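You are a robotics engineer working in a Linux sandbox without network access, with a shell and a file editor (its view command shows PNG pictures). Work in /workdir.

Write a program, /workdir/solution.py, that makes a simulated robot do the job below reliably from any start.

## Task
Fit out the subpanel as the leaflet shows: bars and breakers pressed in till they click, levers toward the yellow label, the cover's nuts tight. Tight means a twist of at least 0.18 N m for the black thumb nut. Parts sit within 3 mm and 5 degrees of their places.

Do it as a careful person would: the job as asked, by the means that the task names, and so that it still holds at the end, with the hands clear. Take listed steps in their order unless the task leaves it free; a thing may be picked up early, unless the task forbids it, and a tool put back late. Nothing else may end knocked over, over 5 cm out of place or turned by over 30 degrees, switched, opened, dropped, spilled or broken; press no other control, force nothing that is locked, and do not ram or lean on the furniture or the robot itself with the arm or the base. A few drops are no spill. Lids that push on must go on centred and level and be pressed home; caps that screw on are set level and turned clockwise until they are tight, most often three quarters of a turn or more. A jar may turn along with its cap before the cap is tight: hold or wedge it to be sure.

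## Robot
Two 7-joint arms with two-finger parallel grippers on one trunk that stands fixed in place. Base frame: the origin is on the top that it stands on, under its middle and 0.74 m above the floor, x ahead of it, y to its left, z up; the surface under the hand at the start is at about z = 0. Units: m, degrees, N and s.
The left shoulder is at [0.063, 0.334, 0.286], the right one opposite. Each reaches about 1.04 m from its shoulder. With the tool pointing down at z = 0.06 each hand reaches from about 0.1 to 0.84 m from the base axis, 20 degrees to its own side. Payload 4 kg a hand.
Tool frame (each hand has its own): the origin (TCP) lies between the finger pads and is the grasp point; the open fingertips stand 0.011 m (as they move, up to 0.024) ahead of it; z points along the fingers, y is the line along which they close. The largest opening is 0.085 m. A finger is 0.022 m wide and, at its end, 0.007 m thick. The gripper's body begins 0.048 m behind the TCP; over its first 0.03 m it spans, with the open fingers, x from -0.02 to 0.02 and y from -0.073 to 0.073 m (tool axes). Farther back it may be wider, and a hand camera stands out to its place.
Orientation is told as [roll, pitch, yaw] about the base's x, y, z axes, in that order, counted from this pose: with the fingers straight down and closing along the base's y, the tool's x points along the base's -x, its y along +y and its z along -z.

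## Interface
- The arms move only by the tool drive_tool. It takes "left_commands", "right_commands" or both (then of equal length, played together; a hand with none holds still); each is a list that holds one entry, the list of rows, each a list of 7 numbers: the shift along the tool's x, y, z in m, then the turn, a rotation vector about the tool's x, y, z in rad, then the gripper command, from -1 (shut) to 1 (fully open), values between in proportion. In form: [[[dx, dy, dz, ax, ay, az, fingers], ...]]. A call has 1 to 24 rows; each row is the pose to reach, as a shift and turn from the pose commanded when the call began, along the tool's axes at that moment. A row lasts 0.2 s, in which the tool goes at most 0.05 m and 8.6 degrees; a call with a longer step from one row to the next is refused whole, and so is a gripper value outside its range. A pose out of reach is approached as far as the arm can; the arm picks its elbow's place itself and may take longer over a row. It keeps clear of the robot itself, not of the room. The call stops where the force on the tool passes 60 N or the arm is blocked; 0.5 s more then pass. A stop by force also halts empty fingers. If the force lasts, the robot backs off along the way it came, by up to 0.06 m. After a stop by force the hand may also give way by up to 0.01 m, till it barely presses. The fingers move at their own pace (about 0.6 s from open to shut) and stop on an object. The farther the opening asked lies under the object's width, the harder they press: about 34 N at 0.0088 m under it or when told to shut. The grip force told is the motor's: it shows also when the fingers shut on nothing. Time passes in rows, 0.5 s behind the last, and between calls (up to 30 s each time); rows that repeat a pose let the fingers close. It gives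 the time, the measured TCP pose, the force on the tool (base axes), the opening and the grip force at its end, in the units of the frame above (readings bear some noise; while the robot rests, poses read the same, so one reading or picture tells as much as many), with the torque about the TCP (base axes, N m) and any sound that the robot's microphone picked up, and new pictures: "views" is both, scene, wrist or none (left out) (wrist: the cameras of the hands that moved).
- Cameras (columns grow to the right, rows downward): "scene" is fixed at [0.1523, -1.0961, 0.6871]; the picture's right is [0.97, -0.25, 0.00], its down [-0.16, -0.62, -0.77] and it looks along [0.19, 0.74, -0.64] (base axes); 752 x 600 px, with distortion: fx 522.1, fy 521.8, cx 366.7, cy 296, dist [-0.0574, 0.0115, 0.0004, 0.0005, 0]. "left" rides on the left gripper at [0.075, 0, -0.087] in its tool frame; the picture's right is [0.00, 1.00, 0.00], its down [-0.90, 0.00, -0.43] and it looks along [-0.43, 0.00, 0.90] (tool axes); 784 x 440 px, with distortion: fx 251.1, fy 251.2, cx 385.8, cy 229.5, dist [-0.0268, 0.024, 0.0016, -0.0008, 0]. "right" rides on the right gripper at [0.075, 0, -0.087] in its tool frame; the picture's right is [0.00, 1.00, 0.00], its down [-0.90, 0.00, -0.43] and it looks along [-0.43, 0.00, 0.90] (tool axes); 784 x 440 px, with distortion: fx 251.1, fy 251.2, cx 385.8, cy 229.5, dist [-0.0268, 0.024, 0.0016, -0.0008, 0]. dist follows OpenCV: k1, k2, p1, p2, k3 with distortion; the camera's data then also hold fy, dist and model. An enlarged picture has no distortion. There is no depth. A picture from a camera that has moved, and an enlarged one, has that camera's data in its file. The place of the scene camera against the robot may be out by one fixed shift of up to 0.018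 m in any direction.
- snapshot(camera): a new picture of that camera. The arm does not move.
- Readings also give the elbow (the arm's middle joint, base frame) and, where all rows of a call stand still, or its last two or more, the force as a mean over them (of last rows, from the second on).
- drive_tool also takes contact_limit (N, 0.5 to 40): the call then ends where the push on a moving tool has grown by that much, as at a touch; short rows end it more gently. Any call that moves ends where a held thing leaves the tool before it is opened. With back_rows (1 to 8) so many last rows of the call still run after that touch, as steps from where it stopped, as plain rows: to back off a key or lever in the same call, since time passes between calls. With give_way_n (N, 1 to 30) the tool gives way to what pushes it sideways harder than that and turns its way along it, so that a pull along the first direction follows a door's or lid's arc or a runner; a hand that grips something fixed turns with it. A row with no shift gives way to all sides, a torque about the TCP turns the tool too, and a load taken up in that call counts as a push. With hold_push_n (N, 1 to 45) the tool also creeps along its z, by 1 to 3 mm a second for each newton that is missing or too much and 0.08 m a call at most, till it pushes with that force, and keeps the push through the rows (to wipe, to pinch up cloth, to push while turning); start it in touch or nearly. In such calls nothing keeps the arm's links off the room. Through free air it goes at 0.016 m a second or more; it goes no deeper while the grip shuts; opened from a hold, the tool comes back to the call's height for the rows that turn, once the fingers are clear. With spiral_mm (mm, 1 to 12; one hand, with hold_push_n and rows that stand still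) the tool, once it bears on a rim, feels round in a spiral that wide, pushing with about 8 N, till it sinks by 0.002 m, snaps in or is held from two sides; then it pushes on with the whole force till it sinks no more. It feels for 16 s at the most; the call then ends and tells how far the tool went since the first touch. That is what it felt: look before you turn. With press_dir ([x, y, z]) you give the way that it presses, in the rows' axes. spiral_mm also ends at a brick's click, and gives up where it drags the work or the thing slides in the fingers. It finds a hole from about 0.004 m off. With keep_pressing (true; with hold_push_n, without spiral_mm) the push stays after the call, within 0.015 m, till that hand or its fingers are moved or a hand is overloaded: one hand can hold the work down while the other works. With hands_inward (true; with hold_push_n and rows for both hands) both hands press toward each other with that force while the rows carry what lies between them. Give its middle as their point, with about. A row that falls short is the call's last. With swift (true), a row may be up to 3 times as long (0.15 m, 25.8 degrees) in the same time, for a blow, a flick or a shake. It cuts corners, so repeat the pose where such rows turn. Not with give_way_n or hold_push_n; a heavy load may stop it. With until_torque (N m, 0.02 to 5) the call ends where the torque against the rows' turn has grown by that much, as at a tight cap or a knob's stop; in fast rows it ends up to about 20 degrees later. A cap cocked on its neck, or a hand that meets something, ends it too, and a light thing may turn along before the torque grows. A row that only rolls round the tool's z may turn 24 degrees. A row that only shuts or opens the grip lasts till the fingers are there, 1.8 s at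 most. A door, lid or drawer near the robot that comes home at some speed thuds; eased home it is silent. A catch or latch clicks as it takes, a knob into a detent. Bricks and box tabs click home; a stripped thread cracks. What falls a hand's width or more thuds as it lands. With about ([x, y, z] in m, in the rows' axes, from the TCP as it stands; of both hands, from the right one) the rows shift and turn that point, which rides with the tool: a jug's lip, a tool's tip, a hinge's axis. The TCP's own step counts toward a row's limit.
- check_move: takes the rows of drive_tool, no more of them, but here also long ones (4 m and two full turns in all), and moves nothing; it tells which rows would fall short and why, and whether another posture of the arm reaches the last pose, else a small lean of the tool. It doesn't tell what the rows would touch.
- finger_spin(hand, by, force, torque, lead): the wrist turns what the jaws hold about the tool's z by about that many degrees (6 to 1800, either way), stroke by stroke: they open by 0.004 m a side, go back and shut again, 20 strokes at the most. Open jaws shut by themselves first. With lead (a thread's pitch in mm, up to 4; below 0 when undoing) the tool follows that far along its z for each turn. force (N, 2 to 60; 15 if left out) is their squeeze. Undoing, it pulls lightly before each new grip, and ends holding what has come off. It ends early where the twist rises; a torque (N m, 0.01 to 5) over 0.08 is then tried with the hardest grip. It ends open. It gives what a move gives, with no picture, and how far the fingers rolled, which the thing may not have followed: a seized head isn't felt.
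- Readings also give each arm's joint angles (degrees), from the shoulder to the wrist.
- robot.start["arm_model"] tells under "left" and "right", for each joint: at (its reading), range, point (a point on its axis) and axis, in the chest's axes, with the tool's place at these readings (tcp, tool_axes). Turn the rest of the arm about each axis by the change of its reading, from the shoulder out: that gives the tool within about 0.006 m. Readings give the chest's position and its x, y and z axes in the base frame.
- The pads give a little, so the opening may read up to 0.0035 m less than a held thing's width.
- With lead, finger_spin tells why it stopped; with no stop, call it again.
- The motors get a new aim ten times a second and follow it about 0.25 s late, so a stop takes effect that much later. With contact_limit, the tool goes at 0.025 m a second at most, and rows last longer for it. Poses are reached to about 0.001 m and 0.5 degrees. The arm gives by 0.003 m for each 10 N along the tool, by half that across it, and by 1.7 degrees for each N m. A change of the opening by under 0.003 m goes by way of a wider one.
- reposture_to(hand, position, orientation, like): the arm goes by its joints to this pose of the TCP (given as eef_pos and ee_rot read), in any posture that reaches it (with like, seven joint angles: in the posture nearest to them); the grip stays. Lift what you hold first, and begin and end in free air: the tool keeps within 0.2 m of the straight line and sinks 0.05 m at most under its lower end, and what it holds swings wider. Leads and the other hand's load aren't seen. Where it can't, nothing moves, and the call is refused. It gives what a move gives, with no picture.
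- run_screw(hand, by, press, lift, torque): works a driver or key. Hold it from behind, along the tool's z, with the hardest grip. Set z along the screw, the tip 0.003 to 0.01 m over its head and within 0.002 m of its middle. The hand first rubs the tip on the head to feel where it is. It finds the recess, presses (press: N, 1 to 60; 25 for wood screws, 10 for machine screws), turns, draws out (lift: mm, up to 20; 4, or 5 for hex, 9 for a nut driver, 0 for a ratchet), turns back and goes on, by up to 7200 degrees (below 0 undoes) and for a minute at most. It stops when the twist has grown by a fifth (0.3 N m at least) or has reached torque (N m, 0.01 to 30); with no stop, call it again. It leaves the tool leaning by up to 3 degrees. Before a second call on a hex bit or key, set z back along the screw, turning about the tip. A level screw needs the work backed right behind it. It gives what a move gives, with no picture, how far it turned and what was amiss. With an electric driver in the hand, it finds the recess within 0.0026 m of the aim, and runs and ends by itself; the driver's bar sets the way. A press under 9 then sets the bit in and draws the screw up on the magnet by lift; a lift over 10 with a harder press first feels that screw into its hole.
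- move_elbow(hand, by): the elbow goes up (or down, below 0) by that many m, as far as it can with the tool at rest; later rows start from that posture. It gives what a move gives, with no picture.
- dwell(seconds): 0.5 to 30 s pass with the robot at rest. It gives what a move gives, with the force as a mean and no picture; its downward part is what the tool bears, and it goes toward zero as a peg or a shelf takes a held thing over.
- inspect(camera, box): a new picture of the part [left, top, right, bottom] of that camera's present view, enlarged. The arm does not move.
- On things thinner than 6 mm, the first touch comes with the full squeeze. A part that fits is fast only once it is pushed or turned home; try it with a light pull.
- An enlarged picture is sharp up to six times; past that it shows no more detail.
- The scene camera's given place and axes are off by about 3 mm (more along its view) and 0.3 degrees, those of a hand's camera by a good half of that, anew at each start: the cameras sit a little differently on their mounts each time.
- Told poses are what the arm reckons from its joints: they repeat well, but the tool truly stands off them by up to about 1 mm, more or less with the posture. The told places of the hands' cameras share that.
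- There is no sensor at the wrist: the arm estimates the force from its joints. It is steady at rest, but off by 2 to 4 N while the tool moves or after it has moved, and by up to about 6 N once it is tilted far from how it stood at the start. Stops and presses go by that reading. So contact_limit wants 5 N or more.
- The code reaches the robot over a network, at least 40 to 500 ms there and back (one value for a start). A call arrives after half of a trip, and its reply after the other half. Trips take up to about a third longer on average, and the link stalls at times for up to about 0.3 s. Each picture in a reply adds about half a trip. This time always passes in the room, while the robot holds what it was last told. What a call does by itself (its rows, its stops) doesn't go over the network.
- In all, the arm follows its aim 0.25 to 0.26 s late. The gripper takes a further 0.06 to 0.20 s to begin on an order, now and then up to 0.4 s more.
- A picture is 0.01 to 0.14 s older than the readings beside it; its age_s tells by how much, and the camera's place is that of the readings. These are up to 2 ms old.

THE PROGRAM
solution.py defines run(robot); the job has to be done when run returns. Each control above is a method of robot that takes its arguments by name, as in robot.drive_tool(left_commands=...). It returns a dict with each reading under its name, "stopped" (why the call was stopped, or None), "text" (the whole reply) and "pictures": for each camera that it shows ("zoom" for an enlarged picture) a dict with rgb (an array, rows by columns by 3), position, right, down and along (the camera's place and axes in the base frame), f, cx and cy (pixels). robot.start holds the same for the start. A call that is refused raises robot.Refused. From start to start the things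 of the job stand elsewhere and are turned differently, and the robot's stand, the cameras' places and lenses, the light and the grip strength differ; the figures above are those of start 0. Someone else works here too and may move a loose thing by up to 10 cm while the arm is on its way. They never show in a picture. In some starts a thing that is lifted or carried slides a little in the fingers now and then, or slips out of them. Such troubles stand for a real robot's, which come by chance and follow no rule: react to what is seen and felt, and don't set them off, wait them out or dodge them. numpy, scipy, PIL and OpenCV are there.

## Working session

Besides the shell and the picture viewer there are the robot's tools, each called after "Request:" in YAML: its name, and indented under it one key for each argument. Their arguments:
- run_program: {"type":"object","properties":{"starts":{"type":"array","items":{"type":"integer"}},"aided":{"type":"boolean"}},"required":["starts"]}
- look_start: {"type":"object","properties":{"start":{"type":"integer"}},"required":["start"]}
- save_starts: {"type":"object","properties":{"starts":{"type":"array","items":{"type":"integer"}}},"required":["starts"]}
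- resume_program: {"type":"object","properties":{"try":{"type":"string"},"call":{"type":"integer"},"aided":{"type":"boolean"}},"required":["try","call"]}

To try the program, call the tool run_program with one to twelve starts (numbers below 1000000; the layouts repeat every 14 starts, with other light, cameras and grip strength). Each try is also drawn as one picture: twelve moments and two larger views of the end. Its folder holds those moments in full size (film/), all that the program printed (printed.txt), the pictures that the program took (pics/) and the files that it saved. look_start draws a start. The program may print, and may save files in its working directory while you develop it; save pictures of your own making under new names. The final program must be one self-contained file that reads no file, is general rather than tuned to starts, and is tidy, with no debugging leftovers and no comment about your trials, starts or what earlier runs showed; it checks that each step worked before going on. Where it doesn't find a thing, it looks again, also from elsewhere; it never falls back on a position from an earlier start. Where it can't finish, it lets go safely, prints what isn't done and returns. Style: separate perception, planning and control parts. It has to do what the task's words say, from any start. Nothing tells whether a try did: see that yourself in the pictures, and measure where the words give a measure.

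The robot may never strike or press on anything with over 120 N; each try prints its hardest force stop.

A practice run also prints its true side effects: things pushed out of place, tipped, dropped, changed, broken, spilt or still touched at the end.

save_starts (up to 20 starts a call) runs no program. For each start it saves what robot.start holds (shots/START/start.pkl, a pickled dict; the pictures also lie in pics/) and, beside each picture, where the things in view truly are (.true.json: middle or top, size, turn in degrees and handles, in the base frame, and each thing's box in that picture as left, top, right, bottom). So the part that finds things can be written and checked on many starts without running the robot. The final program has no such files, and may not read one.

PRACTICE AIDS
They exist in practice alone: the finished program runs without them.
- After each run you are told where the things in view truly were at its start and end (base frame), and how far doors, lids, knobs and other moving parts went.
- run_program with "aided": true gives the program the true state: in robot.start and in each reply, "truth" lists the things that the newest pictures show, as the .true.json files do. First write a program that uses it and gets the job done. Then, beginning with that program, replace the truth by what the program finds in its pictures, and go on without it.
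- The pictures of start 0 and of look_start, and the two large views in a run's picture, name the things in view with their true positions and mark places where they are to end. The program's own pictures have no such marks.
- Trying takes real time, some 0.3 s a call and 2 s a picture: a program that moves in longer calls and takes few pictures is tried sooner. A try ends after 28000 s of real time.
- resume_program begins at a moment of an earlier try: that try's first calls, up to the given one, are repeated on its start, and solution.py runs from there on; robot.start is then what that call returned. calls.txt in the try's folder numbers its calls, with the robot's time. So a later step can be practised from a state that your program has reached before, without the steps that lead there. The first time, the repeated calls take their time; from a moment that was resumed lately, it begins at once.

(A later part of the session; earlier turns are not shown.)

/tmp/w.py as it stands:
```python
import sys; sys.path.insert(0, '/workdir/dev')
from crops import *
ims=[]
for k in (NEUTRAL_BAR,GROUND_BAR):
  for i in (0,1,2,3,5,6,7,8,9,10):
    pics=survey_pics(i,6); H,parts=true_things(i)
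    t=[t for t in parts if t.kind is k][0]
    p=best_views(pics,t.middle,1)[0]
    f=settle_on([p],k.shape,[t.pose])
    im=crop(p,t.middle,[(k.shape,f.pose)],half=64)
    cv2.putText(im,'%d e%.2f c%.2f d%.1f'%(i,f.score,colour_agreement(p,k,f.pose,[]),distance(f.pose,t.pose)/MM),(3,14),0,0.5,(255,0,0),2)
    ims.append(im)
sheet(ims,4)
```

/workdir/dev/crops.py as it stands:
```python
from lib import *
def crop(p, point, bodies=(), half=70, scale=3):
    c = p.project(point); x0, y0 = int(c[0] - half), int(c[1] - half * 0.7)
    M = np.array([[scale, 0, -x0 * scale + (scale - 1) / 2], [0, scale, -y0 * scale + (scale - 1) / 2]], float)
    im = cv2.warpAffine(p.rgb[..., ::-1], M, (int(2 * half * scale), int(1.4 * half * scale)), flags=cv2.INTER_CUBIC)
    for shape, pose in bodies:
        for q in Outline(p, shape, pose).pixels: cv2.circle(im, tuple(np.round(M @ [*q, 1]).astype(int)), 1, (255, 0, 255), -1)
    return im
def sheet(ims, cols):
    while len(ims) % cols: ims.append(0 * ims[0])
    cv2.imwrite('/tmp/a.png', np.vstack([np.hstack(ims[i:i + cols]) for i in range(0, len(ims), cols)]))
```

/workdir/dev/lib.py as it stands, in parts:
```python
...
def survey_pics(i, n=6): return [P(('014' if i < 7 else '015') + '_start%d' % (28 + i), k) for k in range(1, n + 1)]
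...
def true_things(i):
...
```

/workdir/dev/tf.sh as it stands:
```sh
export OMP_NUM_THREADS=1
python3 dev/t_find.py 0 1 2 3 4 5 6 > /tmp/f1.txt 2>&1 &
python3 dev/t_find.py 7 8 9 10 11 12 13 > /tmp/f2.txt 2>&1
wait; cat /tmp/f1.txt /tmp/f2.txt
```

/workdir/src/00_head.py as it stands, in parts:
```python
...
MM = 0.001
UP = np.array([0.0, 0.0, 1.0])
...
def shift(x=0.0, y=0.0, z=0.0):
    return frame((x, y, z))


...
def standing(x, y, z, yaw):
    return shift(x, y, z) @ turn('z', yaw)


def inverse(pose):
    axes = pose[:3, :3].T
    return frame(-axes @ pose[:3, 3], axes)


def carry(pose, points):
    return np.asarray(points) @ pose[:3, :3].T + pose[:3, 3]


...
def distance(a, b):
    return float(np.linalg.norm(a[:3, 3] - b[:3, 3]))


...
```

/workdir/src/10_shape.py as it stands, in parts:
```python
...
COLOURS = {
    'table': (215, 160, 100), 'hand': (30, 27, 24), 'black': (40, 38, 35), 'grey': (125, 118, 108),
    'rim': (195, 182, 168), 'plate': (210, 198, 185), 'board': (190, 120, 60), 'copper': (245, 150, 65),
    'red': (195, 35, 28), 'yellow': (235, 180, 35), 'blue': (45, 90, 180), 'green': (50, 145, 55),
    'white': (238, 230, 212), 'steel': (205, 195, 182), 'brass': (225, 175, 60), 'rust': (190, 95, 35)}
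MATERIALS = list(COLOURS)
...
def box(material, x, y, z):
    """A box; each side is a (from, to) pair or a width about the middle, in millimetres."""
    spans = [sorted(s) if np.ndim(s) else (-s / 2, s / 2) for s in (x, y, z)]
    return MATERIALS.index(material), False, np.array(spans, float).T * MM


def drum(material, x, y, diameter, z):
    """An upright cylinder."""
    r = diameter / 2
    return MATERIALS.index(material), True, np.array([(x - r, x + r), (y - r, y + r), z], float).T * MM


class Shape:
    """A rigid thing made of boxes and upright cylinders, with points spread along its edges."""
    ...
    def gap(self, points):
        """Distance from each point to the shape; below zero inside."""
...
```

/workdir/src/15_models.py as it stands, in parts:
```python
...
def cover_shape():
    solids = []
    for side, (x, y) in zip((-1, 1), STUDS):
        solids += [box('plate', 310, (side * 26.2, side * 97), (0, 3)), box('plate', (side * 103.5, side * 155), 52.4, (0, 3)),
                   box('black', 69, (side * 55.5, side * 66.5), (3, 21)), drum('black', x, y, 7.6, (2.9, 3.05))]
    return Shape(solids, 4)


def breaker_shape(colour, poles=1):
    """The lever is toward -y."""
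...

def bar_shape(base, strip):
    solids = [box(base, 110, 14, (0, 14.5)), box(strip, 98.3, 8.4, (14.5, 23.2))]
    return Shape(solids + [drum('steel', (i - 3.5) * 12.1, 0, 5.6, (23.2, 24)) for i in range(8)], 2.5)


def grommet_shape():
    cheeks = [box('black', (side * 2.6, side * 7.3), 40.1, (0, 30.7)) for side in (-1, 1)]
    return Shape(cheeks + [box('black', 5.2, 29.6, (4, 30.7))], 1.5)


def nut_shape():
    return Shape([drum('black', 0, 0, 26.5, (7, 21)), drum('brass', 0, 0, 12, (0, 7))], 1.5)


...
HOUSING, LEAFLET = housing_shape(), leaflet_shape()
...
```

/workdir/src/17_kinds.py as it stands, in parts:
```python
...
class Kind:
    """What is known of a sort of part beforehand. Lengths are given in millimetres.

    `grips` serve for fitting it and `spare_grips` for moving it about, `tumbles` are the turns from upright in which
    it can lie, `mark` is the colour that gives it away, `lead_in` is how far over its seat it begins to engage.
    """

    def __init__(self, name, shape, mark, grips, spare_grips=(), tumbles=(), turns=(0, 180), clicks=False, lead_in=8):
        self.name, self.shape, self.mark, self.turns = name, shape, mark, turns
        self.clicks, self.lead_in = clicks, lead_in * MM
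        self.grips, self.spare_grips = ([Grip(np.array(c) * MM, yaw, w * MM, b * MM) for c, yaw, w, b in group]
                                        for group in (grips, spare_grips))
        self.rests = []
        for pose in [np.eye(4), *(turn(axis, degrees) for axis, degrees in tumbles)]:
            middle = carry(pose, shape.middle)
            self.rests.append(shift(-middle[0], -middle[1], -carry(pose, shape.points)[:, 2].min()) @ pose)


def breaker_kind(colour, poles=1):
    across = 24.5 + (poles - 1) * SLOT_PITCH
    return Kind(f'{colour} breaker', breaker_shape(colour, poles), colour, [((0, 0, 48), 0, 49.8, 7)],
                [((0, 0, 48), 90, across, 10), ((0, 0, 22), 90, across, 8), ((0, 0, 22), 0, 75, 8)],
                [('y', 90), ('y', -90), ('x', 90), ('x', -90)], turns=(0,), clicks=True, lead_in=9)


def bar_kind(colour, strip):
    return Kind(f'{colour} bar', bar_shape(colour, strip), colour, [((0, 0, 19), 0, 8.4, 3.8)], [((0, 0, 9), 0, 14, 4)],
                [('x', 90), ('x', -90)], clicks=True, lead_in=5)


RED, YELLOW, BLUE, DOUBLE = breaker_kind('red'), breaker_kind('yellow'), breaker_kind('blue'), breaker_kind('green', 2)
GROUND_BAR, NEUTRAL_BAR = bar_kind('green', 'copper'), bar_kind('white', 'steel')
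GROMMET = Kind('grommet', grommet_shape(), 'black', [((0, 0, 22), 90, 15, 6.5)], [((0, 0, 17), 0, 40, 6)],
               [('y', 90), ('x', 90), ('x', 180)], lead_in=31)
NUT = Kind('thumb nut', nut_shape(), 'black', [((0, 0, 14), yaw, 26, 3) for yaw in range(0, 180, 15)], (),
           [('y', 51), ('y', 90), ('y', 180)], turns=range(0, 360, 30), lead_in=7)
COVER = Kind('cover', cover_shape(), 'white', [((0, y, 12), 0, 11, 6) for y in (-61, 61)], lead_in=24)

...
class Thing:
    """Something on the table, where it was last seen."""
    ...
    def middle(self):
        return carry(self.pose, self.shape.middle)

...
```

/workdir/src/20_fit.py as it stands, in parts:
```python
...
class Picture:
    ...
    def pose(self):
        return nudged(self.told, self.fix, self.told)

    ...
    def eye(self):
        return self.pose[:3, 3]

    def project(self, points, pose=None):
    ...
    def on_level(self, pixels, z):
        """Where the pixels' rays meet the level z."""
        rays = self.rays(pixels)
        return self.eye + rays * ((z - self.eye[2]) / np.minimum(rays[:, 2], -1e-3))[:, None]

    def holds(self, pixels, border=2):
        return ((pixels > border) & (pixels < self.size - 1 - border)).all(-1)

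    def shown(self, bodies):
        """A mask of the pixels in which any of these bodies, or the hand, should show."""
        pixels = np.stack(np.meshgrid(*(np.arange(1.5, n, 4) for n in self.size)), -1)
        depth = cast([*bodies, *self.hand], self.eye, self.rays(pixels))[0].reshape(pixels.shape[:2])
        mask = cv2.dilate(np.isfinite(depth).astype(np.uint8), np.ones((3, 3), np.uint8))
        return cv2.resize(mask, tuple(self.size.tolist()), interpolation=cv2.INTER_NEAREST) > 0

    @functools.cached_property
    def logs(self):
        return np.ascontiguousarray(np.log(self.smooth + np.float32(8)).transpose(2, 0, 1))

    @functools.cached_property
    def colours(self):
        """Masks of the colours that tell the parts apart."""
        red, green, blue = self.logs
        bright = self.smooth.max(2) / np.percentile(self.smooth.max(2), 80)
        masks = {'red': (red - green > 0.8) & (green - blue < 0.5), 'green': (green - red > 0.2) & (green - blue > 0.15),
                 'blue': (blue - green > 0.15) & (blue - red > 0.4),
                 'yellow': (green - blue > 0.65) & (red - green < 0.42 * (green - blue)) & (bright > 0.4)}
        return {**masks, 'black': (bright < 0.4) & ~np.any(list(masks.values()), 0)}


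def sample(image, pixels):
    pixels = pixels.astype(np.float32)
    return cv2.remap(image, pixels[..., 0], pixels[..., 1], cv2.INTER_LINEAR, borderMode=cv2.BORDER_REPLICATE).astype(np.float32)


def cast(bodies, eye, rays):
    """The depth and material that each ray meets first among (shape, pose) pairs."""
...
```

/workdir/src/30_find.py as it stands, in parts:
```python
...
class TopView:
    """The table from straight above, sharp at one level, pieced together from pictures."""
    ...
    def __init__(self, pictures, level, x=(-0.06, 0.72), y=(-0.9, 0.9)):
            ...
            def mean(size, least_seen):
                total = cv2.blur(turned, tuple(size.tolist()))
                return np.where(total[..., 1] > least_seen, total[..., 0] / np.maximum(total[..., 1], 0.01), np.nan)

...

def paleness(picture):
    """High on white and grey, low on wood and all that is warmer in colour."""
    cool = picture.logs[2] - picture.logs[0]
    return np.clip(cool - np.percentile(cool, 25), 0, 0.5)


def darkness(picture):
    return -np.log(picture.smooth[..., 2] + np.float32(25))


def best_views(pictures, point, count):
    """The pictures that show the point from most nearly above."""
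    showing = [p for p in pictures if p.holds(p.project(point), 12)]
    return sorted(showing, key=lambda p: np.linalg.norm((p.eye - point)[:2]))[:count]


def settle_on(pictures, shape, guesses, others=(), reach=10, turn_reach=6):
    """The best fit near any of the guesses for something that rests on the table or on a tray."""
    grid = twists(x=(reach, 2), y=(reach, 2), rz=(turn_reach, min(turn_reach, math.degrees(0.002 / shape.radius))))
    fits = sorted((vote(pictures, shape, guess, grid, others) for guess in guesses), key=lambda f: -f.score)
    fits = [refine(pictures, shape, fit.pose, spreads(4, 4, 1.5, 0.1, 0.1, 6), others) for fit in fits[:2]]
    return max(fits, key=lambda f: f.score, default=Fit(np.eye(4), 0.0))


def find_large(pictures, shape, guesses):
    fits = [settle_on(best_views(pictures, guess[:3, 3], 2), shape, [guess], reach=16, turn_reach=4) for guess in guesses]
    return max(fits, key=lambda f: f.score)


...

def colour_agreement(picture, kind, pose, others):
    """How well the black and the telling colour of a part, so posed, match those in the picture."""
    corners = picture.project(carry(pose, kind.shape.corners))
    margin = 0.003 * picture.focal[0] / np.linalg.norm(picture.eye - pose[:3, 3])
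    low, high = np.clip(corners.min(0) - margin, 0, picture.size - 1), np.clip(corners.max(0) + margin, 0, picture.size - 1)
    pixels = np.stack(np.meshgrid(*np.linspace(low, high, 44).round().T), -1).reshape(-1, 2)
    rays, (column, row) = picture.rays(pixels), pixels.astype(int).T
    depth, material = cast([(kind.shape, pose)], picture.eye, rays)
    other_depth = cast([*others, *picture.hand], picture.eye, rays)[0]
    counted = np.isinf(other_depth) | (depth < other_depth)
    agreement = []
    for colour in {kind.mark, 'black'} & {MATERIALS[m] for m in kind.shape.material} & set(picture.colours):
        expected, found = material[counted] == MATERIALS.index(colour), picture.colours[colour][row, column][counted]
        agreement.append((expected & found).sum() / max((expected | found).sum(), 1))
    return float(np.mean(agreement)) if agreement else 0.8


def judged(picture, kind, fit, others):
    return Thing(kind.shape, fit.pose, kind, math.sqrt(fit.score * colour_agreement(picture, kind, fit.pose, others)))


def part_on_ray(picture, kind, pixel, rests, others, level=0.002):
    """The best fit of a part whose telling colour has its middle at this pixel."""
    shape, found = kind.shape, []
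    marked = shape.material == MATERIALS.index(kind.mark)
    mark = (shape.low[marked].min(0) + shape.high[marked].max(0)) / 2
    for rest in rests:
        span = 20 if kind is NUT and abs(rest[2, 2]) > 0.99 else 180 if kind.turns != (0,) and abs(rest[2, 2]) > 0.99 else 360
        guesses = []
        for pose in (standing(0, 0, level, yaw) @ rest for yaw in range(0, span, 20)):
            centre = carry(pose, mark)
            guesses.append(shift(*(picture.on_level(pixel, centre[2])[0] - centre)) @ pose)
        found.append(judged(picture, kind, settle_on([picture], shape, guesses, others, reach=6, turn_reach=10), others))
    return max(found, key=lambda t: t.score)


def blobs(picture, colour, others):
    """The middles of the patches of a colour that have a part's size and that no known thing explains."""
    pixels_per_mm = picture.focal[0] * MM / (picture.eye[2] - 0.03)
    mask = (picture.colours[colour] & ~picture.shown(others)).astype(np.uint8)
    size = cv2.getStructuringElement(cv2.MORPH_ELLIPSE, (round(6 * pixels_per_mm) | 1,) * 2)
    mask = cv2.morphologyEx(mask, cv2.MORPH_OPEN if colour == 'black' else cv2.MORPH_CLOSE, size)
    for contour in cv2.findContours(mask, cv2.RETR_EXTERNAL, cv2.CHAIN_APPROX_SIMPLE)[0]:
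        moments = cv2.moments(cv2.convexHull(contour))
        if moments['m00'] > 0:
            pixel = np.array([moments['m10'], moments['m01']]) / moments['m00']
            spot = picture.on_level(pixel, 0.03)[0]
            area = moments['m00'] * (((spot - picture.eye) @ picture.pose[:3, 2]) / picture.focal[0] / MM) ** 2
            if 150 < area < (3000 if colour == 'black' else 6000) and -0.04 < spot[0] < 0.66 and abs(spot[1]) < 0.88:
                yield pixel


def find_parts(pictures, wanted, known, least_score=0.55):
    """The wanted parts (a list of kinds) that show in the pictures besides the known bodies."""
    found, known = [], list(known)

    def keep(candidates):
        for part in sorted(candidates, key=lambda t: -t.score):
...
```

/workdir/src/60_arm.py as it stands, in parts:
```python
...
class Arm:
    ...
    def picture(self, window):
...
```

View /tmp/a.png

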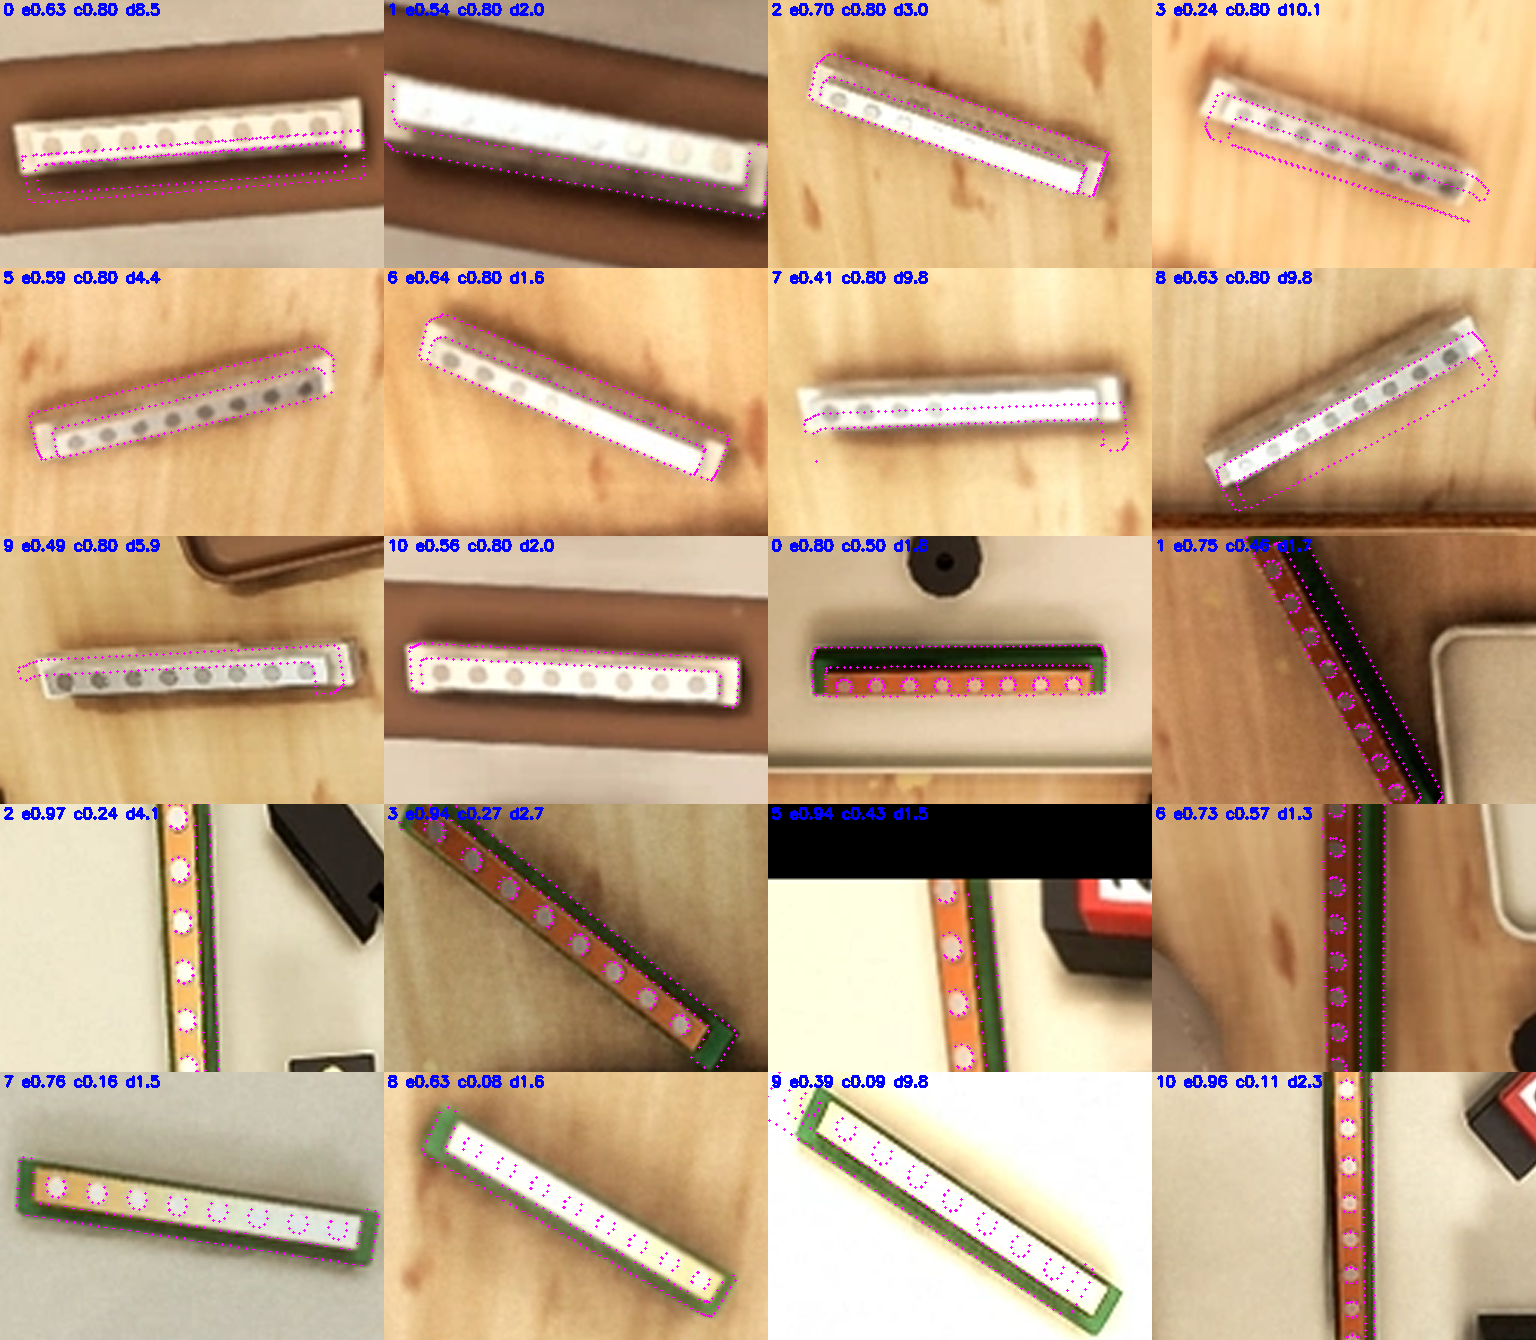

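```bash
cd /workdir; python3 - <<'E'
s=open('src/15_models.py').read()
a=s.index("def bar_shape"); b=s.index("def grommet_shape")
s=s[:a]+'''def bar_shape(base, strip, screws, sides=None):
    solids = [drum(screws, (i - 3.5) * 12.1, 0, 5.6, (23.2, 24)) for i in range(8)]
    for material, length, width, low, high in ((base, 110, 14, 0, 14.5), (strip, 98.3, 8.4, 14.5, 23.2)):
        if sides:
            solids.append(box(sides, length, width, (low, high - 0.1)))
        solids.append(box(material, length, width, (high - 0.1 if sides else low, high)))
    return Shape(solids, 2.5)


'''+s[b:]
s=s.replace("'brass': (225, 175, 60), 'rust': (190, 95, 35)}","'brass': (225, 175, 60), 'pale': (205, 208, 215), 'shade': (132, 128, 122)}")
open('src/15_models.py','w').write(s)
s=open('src/17_kinds.py').read()
s=s.replace('''def bar_kind(colour, strip):
    return Kind(f'{colour} bar', bar_shape(colour, strip), colour,''','''def bar_kind(name, *materials):
    return Kind(name, bar_shape(*materials), materials[0],''')
s=s.replace("GROUND_BAR, NEUTRAL_BAR = bar_kind('green', 'copper'), bar_kind('white', 'steel')","GROUND_BAR = bar_kind('green bar', 'green', 'copper', 'steel')\nNEUTRAL_BAR = bar_kind('white bar', 'pale', 'pale', 'shade', 'shade')")
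open('src/17_kinds.py','w').write(s)
s=open('src/20_fit.py').read()
a=s.index("    @functools.cached_property\n    def colours"); b=s.index("def sample")
s=s[:a]+'''    @functools.cached_property
    def paleness(self):
        """High on white and grey, low on wood and all that is warmer in colour."""
        cool = self.logs[2] - self.logs[0]
        return np.clip(cool - np.percentile(cool, 25), 0, 0.5)

    @functools.cached_property
    def colours(self):
        """Masks of the colours that tell the parts apart."""
        red, green, blue = self.logs
        bright = self.smooth.max(2) / np.percentile(self.smooth.max(2), 80)
        masks = {'red': (red - green > 0.8) & (green - blue < 0.5), 'green': (green - red > 0.1) & (green - blue > 0.2),
                 'blue': (blue - green > 0.15) & (blue - red > 0.4),
                 'yellow': (green - blue > 0.65) & (red - green < 0.42 * (green - blue)) & (bright > 0.4)}
        return {**masks, 'black': (bright < 0.4) & ~np.any(list(masks.values()), 0), 'pale': (self.paleness > 0.25) & (bright > 0.4)}


'''+s[b:]
open('src/20_fit.py','w').write(s)
s=open('src/30_find.py').read()
a=s.index("def paleness"); b=s.index("def darkness")
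s=s[:a]+'''def paleness(picture):
    return picture.paleness


'''+s[b:]
a=s.index("def colour_agreement"); b=s.index("def judged")
s=s[:a]+'''def colour_agreement(picture, kind, pose, others):
    """How well the black and the telling colour of a part, so posed, match those in the picture."""
    pixels_per_mm = picture.focal[0] * MM / np.linalg.norm(picture.eye - pose[:3, 3])
    corners, step = picture.project(carry(pose, kind.shape.corners)), max(1, round(1.2 * pixels_per_mm))
    low, high = (np.clip(v, 0, picture.size - 1).astype(int) for v in (corners.min(0) - 4 * step, corners.max(0) + 4 * step))
    column, row = np.meshgrid(*(np.arange(a, b + 1, step) for a, b in zip(low, high)))
    rays = picture.rays(np.stack([column, row], -1))
    depth, material = (v.reshape(row.shape) for v in cast([(kind.shape, pose)], picture.eye, rays))
    other_depth = cast([*others, *picture.hand], picture.eye, rays)[0].reshape(row.shape)
    counted = np.isinf(other_depth) | (depth < other_depth)
    agreement = []
    for colour in {kind.mark, 'black'} & {MATERIALS[m] for m in kind.shape.material}:
        expected, found = (material == MATERIALS.index(colour)) & counted, picture.colours[colour][row, column] & counted
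        possible = np.isfinite(depth) if colour == 'pale' else expected
        shares = [(a & (cv2.dilate(b.astype(np.uint8), None) > 0)).sum() / (a.sum() + 5) for a, b in ((expected, found), (found, possible))]
        agreement.append(np.prod(shares))
    return float(np.mean(agreement))


'''+s[b:]
open('src/30_find.py','w').write(s)
E
rm /tmp/a.png; python3 /tmp/w.py
```

```text
Traceback (most recent call last):
  File "/tmp/w.py", line 2, in <module>
    from crops import *
  File "/workdir/dev/crops.py", line 1, in <module>
    from lib import *
  File "/workdir/dev/lib.py", line 5, in <module>
    exec(compile(source(), 'solution', 'exec'))
    ~~~~^^^^^^^^^^^^^^^^^^^^^^^^^^^^^^^^^^^^^^^
  File "solution", line 356, in <module>
  File "solution", line 350, in bar_kind
  File "solution", line 256, in bar_shape
  File "solution", line 123, in drum
ValueError: 'shade' is not in list
```

View /tmp/a.png

```text
The path /tmp/a.png does not exist. Please provide a valid path.
```

```bash
cd /workdir; sed -i "s/'brass': (225, 175, 60), 'rust': (190, 95, 35)}/'brass': (225, 175, 60), 'pale': (205, 208, 215), 'shade': (132, 128, 122)}/" src/10_shape.py; grep -n rust src/*; python3 /tmp/w.py
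```

```text
(no output)
```

View /tmp/a.png

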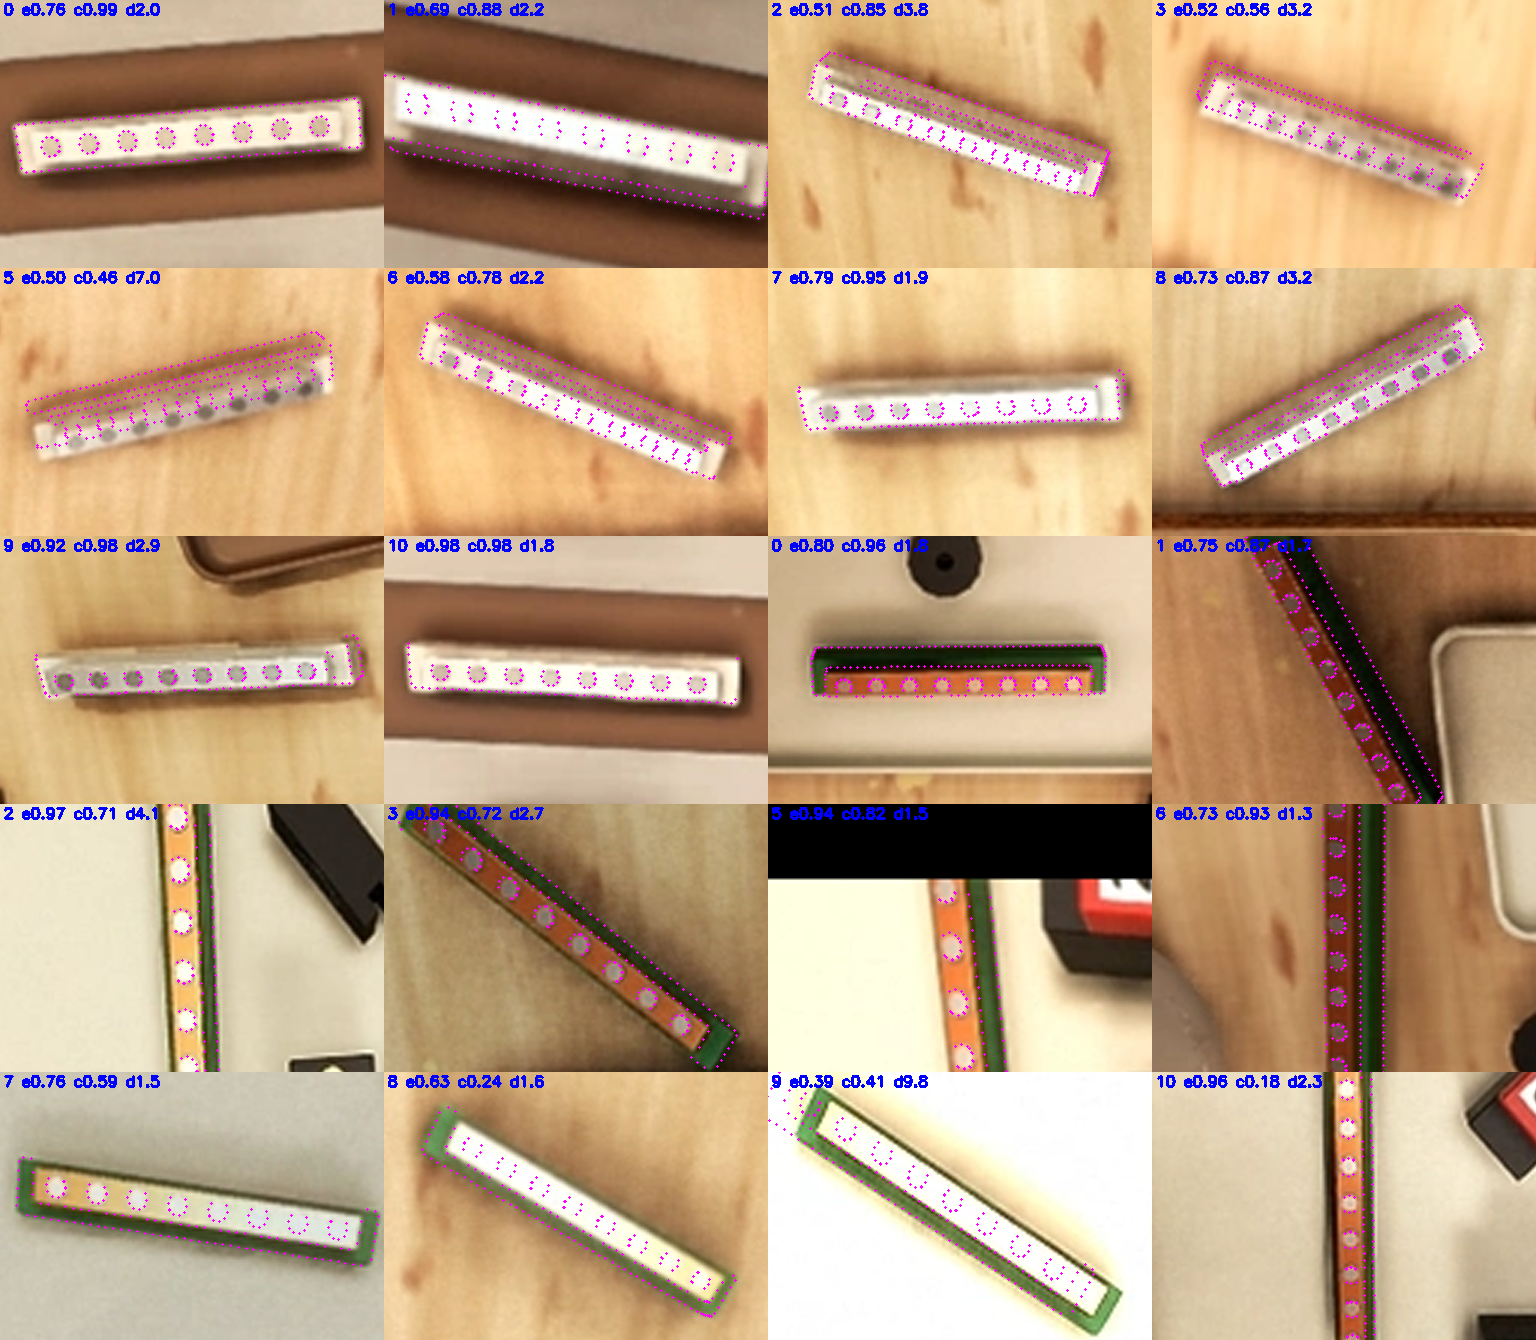

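```bash
cd /workdir; sed -i 's/    return Shape(solids, 2.5)\n\n\ndef grommet/X/' src/15_models.py; python3 - <<'E'
s=open('/workdir/src/15_models.py').read()
s=s.replace("    return Shape(solids, 2.5)\n\n\ndef grommet","    return Shape(solids, np.array([3, 0.7, 1.5]))\n\n\ndef grommet")
open('/workdir/src/15_models.py','w').write(s)
E
cat > /tmp/x.py <<'E'
import sys; sys.path.insert(0, '/workdir/dev')
from crops import *
ims=[]
for i,xy in [(8,(0.396,0.673)),(10,(0.297,0.09)),(1,(0.224,0.308)),(2,(0.342,0.424)),(11,(0.295,0.342)),(11,(0.475,0.412)),(12,(0.363,0.663)),(7,None)]:
    pics=survey_pics(i,6); H,parts=true_things(i)
    t=min(parts,key=lambda t:np.linalg.norm(t.middle[:2]-xy)) if xy else max(parts,key=lambda t:t.tilt)
    p=best_views(pics,t.middle,1)[0]
    f=settle_on([p],t.kind.shape,[t.pose])
    im=crop(p,t.middle,[(t.kind.shape,f.pose)],half=64)
    cv2.putText(im,'%d e%.2f c%.2f d%.1f'%(i,f.score,colour_agreement(p,t.kind,f.pose,[]),distance(f.pose,t.pose)/MM),(3,14),0,0.5,(255,0,0),2)
    ims.append(im)
    m=np.zeros_like(p.rgb)+128
    for c in ['pale','black','red','green','blue','yellow']: m[p.colours[c]]=COLOURS[c]
    m[p.shown([(HOUSING,H.pose)])]//=2
    p.rgb=m; ims.append(crop(p,t.middle,half=64))
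sheet(ims,4)
E
rm /tmp/a.png; python3 /tmp/x.py
```

```text
(no output)
```

View /tmp/a.png

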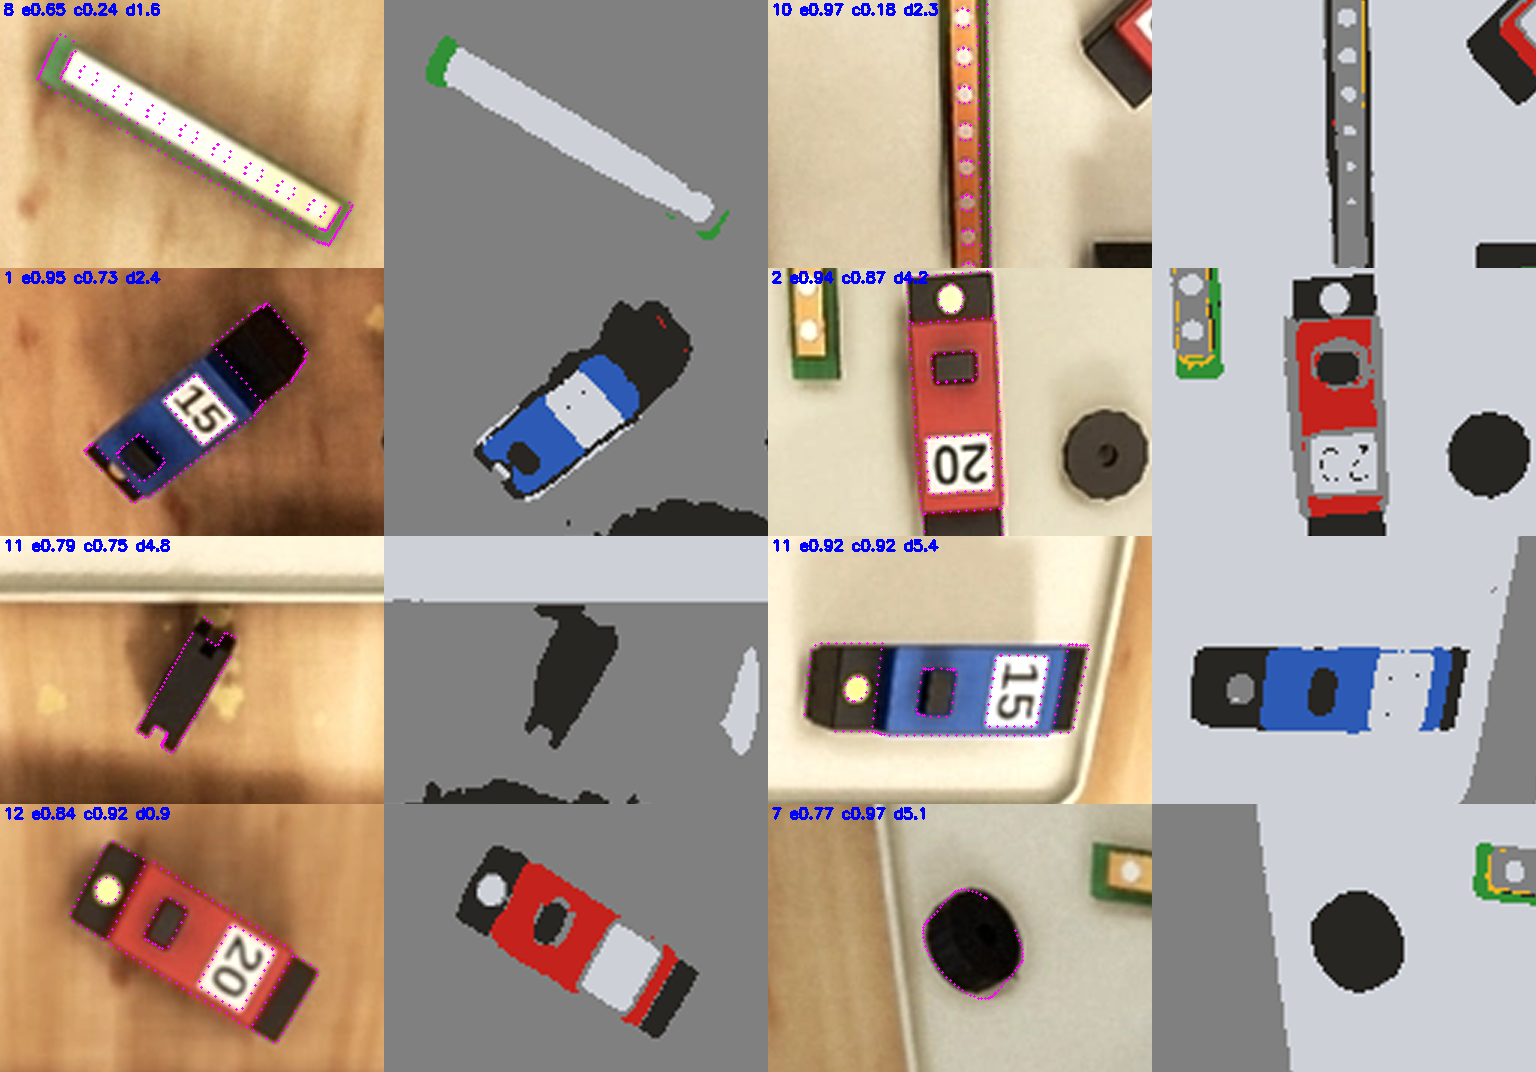

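```bash
cd /workdir; python3 - <<'E'
s=open('src/20_fit.py').read()
s=s.replace('''    def paleness(self):
        """High on white and grey, low on wood and all that is warmer in colour."""
        cool = self.logs[2] - self.logs[0]
        return np.clip(cool - np.percentile(cool, 25), 0, 0.5)
''','''    def coolness(self):
        """About zero on wood, higher on white, grey and black, lower in the shadows on wood."""
        cool = self.logs[2] - self.logs[0]
        return cool - np.percentile(cool, 25)
''')
s=s.replace('''        return {**masks, 'black': (bright < 0.4) & ~np.any(list(masks.values()), 0), 'pale': (self.paleness > 0.25) & (bright > 0.4)}
''','''        dark = (bright < 0.15) | ((bright < 0.4) & (self.coolness > 0))
        return {**masks, 'black': dark & ~np.any(list(masks.values()), 0), 'pale': (self.coolness > 0.25) & (bright > 0.4)}
''')
s=s.replace("(green - red > 0.1) & (green - blue > 0.2)","(green - red > 0.05) & (2 * green - red - blue > 0.35) & (green > blue)")
open('src/20_fit.py','w').write(s)
s=open('src/30_find.py').read()
s=s.replace("    return picture.paleness\n","    return np.clip(picture.coolness, 0, 0.5)\n")
a=s.index("def judged")
s=s[:a]+'''def judged(picture, kind, fit, others):
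    return Thing(kind.shape, fit.pose, kind, fit.score ** 0.65 * colour_agreement(picture, kind, fit.pose, others) ** 0.35)


def part_on_ray(picture, kind, pixel, rests, others, level=0.002):
    """The best fit of a part that has a patch of its telling colour at this pixel."""
    found = []
    for rest in rests:
        span = 360 // len(kind.turns) if abs(rest[2, 2]) > 0.99 else 360
        guesses = []
        for patch, yaw in itertools.product(kind.patches, range(0, span, 20)):
            pose = standing(0, 0, level, yaw) @ rest
            centre = carry(pose, patch)
            guesses.append(shift(*(picture.on_level(pixel, centre[2])[0] - centre)) @ pose)
        fit = settle_on([picture], kind.shape, guesses, others, reach=min(12, kind.shape.radius / MM / 4), turn_reach=10)
        found.append(judged(picture, kind, fit, others))
    return max(found, key=lambda t: t.score)


def blobs(picture, colour, others):
    """The middles of the patches of a colour that have a part's size and that no known thing explains, largest first."""
    pixels_per_mm = picture.focal[0] * MM / (picture.eye[2] - 0.03)
    mask = (picture.colours[colour] & ~picture.shown(others)).astype(np.uint8)
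    size = cv2.getStructuringElement(cv2.MORPH_ELLIPSE, (round(6 * pixels_per_mm) | 1,) * 2)
    mask = cv2.morphologyEx(mask, cv2.MORPH_OPEN if colour == 'black' else cv2.MORPH_CLOSE, size)
    least, most = {'black': (200, 3000), 'green': (35, 6000)}.get(colour, (150, 6000))
    for contour in cv2.findContours(mask, cv2.RETR_EXTERNAL, cv2.CHAIN_APPROX_SIMPLE)[0]:
        moments = cv2.moments(cv2.convexHull(contour))
        if moments['m00'] > 0:
            pixel = np.array([moments['m10'], moments['m01']]) / moments['m00']
            spot = picture.on_level(pixel, 0.03)[0]
            area = moments['m00'] * (((spot - picture.eye) @ picture.pose[:3, 2]) / picture.focal[0] / MM) ** 2
            if least < area < most and 0.02 < spot[0] < 0.64 and abs(spot[1]) < 0.88 and picture.holds(pixel, 8):
                yield pixel


def find_parts(pictures, wanted, known, least_score=0.55):
    """The wanted parts (a list of kinds) that show in the pictures besides the known bodies."""
    found, known = [], list(known)

    def keep(candidates):
        for part in sorted(candidates, key=lambda t: -t.score):
            alone = all(t.shape.gap(carry(inverse(t.pose), [part.middle]))[0] > 0.008 for t in found)
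            if part.score > least_score and alone and sum(t.kind is part.kind for t in found) < wanted.count(part.kind):
                found.append(part)
                known.append((part.shape, part.pose))

    def explained(picture, pixel, candidates):
        bodies = [(t.shape, t.pose) for t in candidates if t.score > 0.8]
        return np.isfinite(cast(bodies, picture.eye, picture.rays(pixel))[0][0])

    if COVER in wanted:
        guesses = TopView(pictures, 0.007).slabs(darkness, 0.207, 0.052, without=known)
        fit = find_large(pictures, COVER.shape, [shift(z=0.003) @ guess for guess in guesses])
        keep([Thing(COVER.shape, fit.pose, COVER, fit.score)])
    for colour in ('green', 'blue', 'red', 'yellow', 'black', 'pale'):
        kinds = [kind for kind in dict.fromkeys(wanted) if kind.mark == colour]
        if not kinds:
            continue
        if colour == 'pale':
            slabs = TopView(pictures, 0.018).slabs(paleness, 0.106, 0.014, range(0, 180, 6), without=[b for b in known if b[0] is not COVER.shape])
            seeds = [(p, p.project(spot)) for spot in (s[:3, 3] + 0.018 * UP for s in slabs) for p in best_views(pictures, spot, 2)]
        else:
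            seeds = [(p, pixel) for p in pictures for pixel in blobs(p, colour, known)]
        candidates = []
        for picture, pixel in sorted(seeds, key=lambda seed: seed[0].rays(seed[1])[0, 2]):
            if not explained(picture, pixel, candidates):
                parts = [part_on_ray(picture, kind, pixel, kind.rests[:1], known) for kind in kinds]
                if 0.25 < max(t.score for t in parts) < 0.8:
                    tumbled = max((part_on_ray(picture, kind, pixel, kind.rests[1:], known) for kind in kinds), key=lambda t: t.score)
                    tumbled.score -= 0.08
                    parts.append(tumbled)
                candidates.append(max(parts, key=lambda t: t.score))
        keep(candidates)
    return found
'''
open('src/30_find.py','w').write(s)
s=open('src/17_kinds.py').read()
s=s.replace('''    it can lie, `mark` is the colour that gives it away, `lead_in` is how far over its seat it begins to engage.
''','''    it can lie, `mark` is the colour that gives it away and `patches` are where that shows, `lead_in` is how far over
    its seat it begins to engage.
''')
s=s.replace("def __init__(self, name, shape, mark, grips,","def __init__(self, name, shape, mark, patches, grips,")
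s=s.replace("self.clicks, self.lead_in = clicks, lead_in * MM","self.patches, self.clicks, self.lead_in = np.array(patches) * MM, clicks, lead_in * MM")
s=s.replace("breaker_shape(colour, poles), colour, [","breaker_shape(colour, poles), colour, [(0, -3, 50)], [")
s=s.replace('''def bar_kind(name, *materials):
    return Kind(name, bar_shape(*materials), materials[0],''','''def bar_kind(name, patches, *materials):
    return Kind(name, bar_shape(*materials), materials[0], [(x, 0, 14) for x in patches],''')
s=s.replace("bar_kind('green bar', ","bar_kind('green bar', (-50, 0, 50), ").replace("bar_kind('white bar', ","bar_kind('white bar', (0,), ")
s=s.replace("grommet_shape(), 'black', ","grommet_shape(), 'black', [(0, 0, 15)], ").replace("nut_shape(), 'black', ","nut_shape(), 'black', [(0, 0, 14)], ").replace("cover_shape(), 'white', ","cover_shape(), 'plate', [], ")
open('src/17_kinds.py','w').write(s)
E
sed -i 's/> 0.005$/> 0.008/' dev/t_find.py; bash dev/tf.sh
```

```text
0 housing 0.93 err 1.8 yaw 179.9 label 0.00 | leaflet 0.56 [ 0.672 -0.202  0.132] -86 3.8s
    grt0.95 grt0.87 cor0.99 grr0.89 rer0.84 yer0.89 blr0.92 rer0.82 blr0.89 yer0.90 whr0.87 grr0.89 tht0.91 tht0.95 15.4s
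1 housing 0.82 err 0.8 yaw -179.9 label 1.00 | leaflet 0.82 [0.681 0.111 0.132] -90 3.8s
    grt0.94 grt0.91 cor0.93 grr0.88 rer0.84 yer0.94 blr0.91 rer0.90 blr0.85 yer0.94 whr0.76 grr0.84 tht0.92 tht0.95 14.1s
2 housing 0.95 err 4.2 yaw -179.9 label 1.00 | leaflet 0.55 [0.674 0.192 0.132] -86 3.9s
    grt0.95 grt0.95 cor0.88 grr0.95 rer0.90 yer0.88 blr0.90 rer0.87 blr0.94 yer0.92 MISSING white bar [ 0.443 -0.014  0.012] grr0.89 tht0.94 tht0.81 EXTRA white bar [ 0.321 -0.565  0.013] 0.74 11.7s
3 housing 0.98 err 2.2 yaw -179.7 label 0.00 | leaflet 0.57 [0.594 0.168 0.132] -90 3.7s
    grt0.96 grt0.96 cor0.99 grr0.93 rer0.94 yer0.92 blr0.95 rer0.85 blr0.93 yer0.89 whr0.78 grr0.86 tht0.95 tht0.92 14.9s
4 housing 0.91 err 1.3 yaw 0.1 label 0.00 | leaflet 0.73 [ 0.644 -0.202  0.132] -92 3.7s
    grt0.97 grt0.98 cor0.99 grr0.85 rer0.92 yer0.85 blr0.94 rer0.92 blr0.96 yer0.95 whr0.94 grr0.94 tht0.95 tht0.87 14.4s
5 housing 0.92 err 2.1 yaw -179.5 label 0.00 | leaflet 0.67 [0.635 0.198 0.132] -88 3.9s
    grt0.95 cor0.99 grr0.95 rer0.91 yer0.95 blr0.94 rer0.91 blr0.96 yer0.89 MISSING white bar [ 0.183 -0.028  0.012] grr0.78 tht0.95 tht0.90 EXTRA grommet [0.093 0.249 0.017] 0.94 EXTRA white bar [ 0.304 -0.545  0.014] 0.55 15.0s
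6 housing 0.93 err 1.2 yaw -179.7 label 0.00 | leaflet 0.77 [0.69  0.151 0.132] -92 4.2s
    grt0.96 grt0.93 cor0.99 grr0.93 rer0.92 yer0.85 blr0.89 rer0.92 blr0.94 yer0.79 whr0.79 grr0.83 tht0.89 tht0.90 15.9s
7 housing 0.95 err 1.2 yaw 179.8 label 1.00 | leaflet 0.72 [0.663 0.121 0.132] -84 4.4s
    grt0.96 grt0.95 cor0.89 grr0.89 rer0.80 yer0.92 blr0.93 rer0.86 blr0.95 yer0.95 whr0.84 grr0.86 tht0.88 (BAD dy 0 tilt 0/51 d 3.4) tht0.91 13.0s
8 housing 0.93 err 2.3 yaw 0.2 label 1.00 | leaflet 0.78 [0.682 0.103 0.132] -92 3.7s
    grt0.94 grt0.95 cor0.99 grr0.94 rer0.85 yer0.87 blr0.96 rer0.87 blr0.92 yer0.95 whr0.80 MISSING green bar [0.396 0.673 0.012] tht0.94 tht0.92 10.4s
9 housing 0.95 err 2.2 yaw -179.6 label 0.00 | leaflet 0.69 [0.681 0.172 0.132] -92 3.8s
    grt0.95 grt0.96 cor0.99 grr0.87 rer0.90 yer0.94 blr0.92 rer0.89 blr0.84 yer0.81 whr0.93 grr0.73 tht0.90 tht0.89 13.8s
10 housing 0.91 err 1.3 yaw 0.2 label 0.00 | leaflet 0.71 [ 0.672 -0.182  0.132] -92 3.4s
    grt0.95 grt0.94 cor0.97 grr0.96 rer0.94 yer0.84 blr0.95 rer0.93 blr0.91 yer0.88 whr0.95 grr0.70 tht0.93 tht0.89 22.2s
11 housing 0.94 err 3.9 yaw 179.9 label 1.00 | leaflet 0.70 [0.671 0.118 0.132] -88 4.2s
    grt0.93 grt0.83 cor0.91 grr0.86 rer0.83 yer0.93 blr0.97 rer0.84 blr0.92 yer0.84 whr0.97 grr0.82 tht0.90 tht0.89 9.2s
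12 housing 0.94 err 2.0 yaw 180.0 label 0.00 | leaflet 0.78 [0.675 0.117 0.132] -90 4.1s
    grt0.93 grt0.91 cor0.97 grr0.96 rer0.93 yer0.90 blr0.95 rer0.84 blr0.96 yer0.92 whr0.69 grr0.88 tht0.94 tht0.91 11.6s
13 housing 0.60 err 1.8 yaw -179.8 label 0.00 | leaflet 0.54 [0.653 0.04  0.132] -88 4.2s
    grt0.97 grt0.96 cor0.92 grr0.94 rer0.93 yer0.81 blr0.90 rer0.81 blr0.85 yer0.81 whr0.99 grr0.83 tht0.94 tht0.83 15.7s
```

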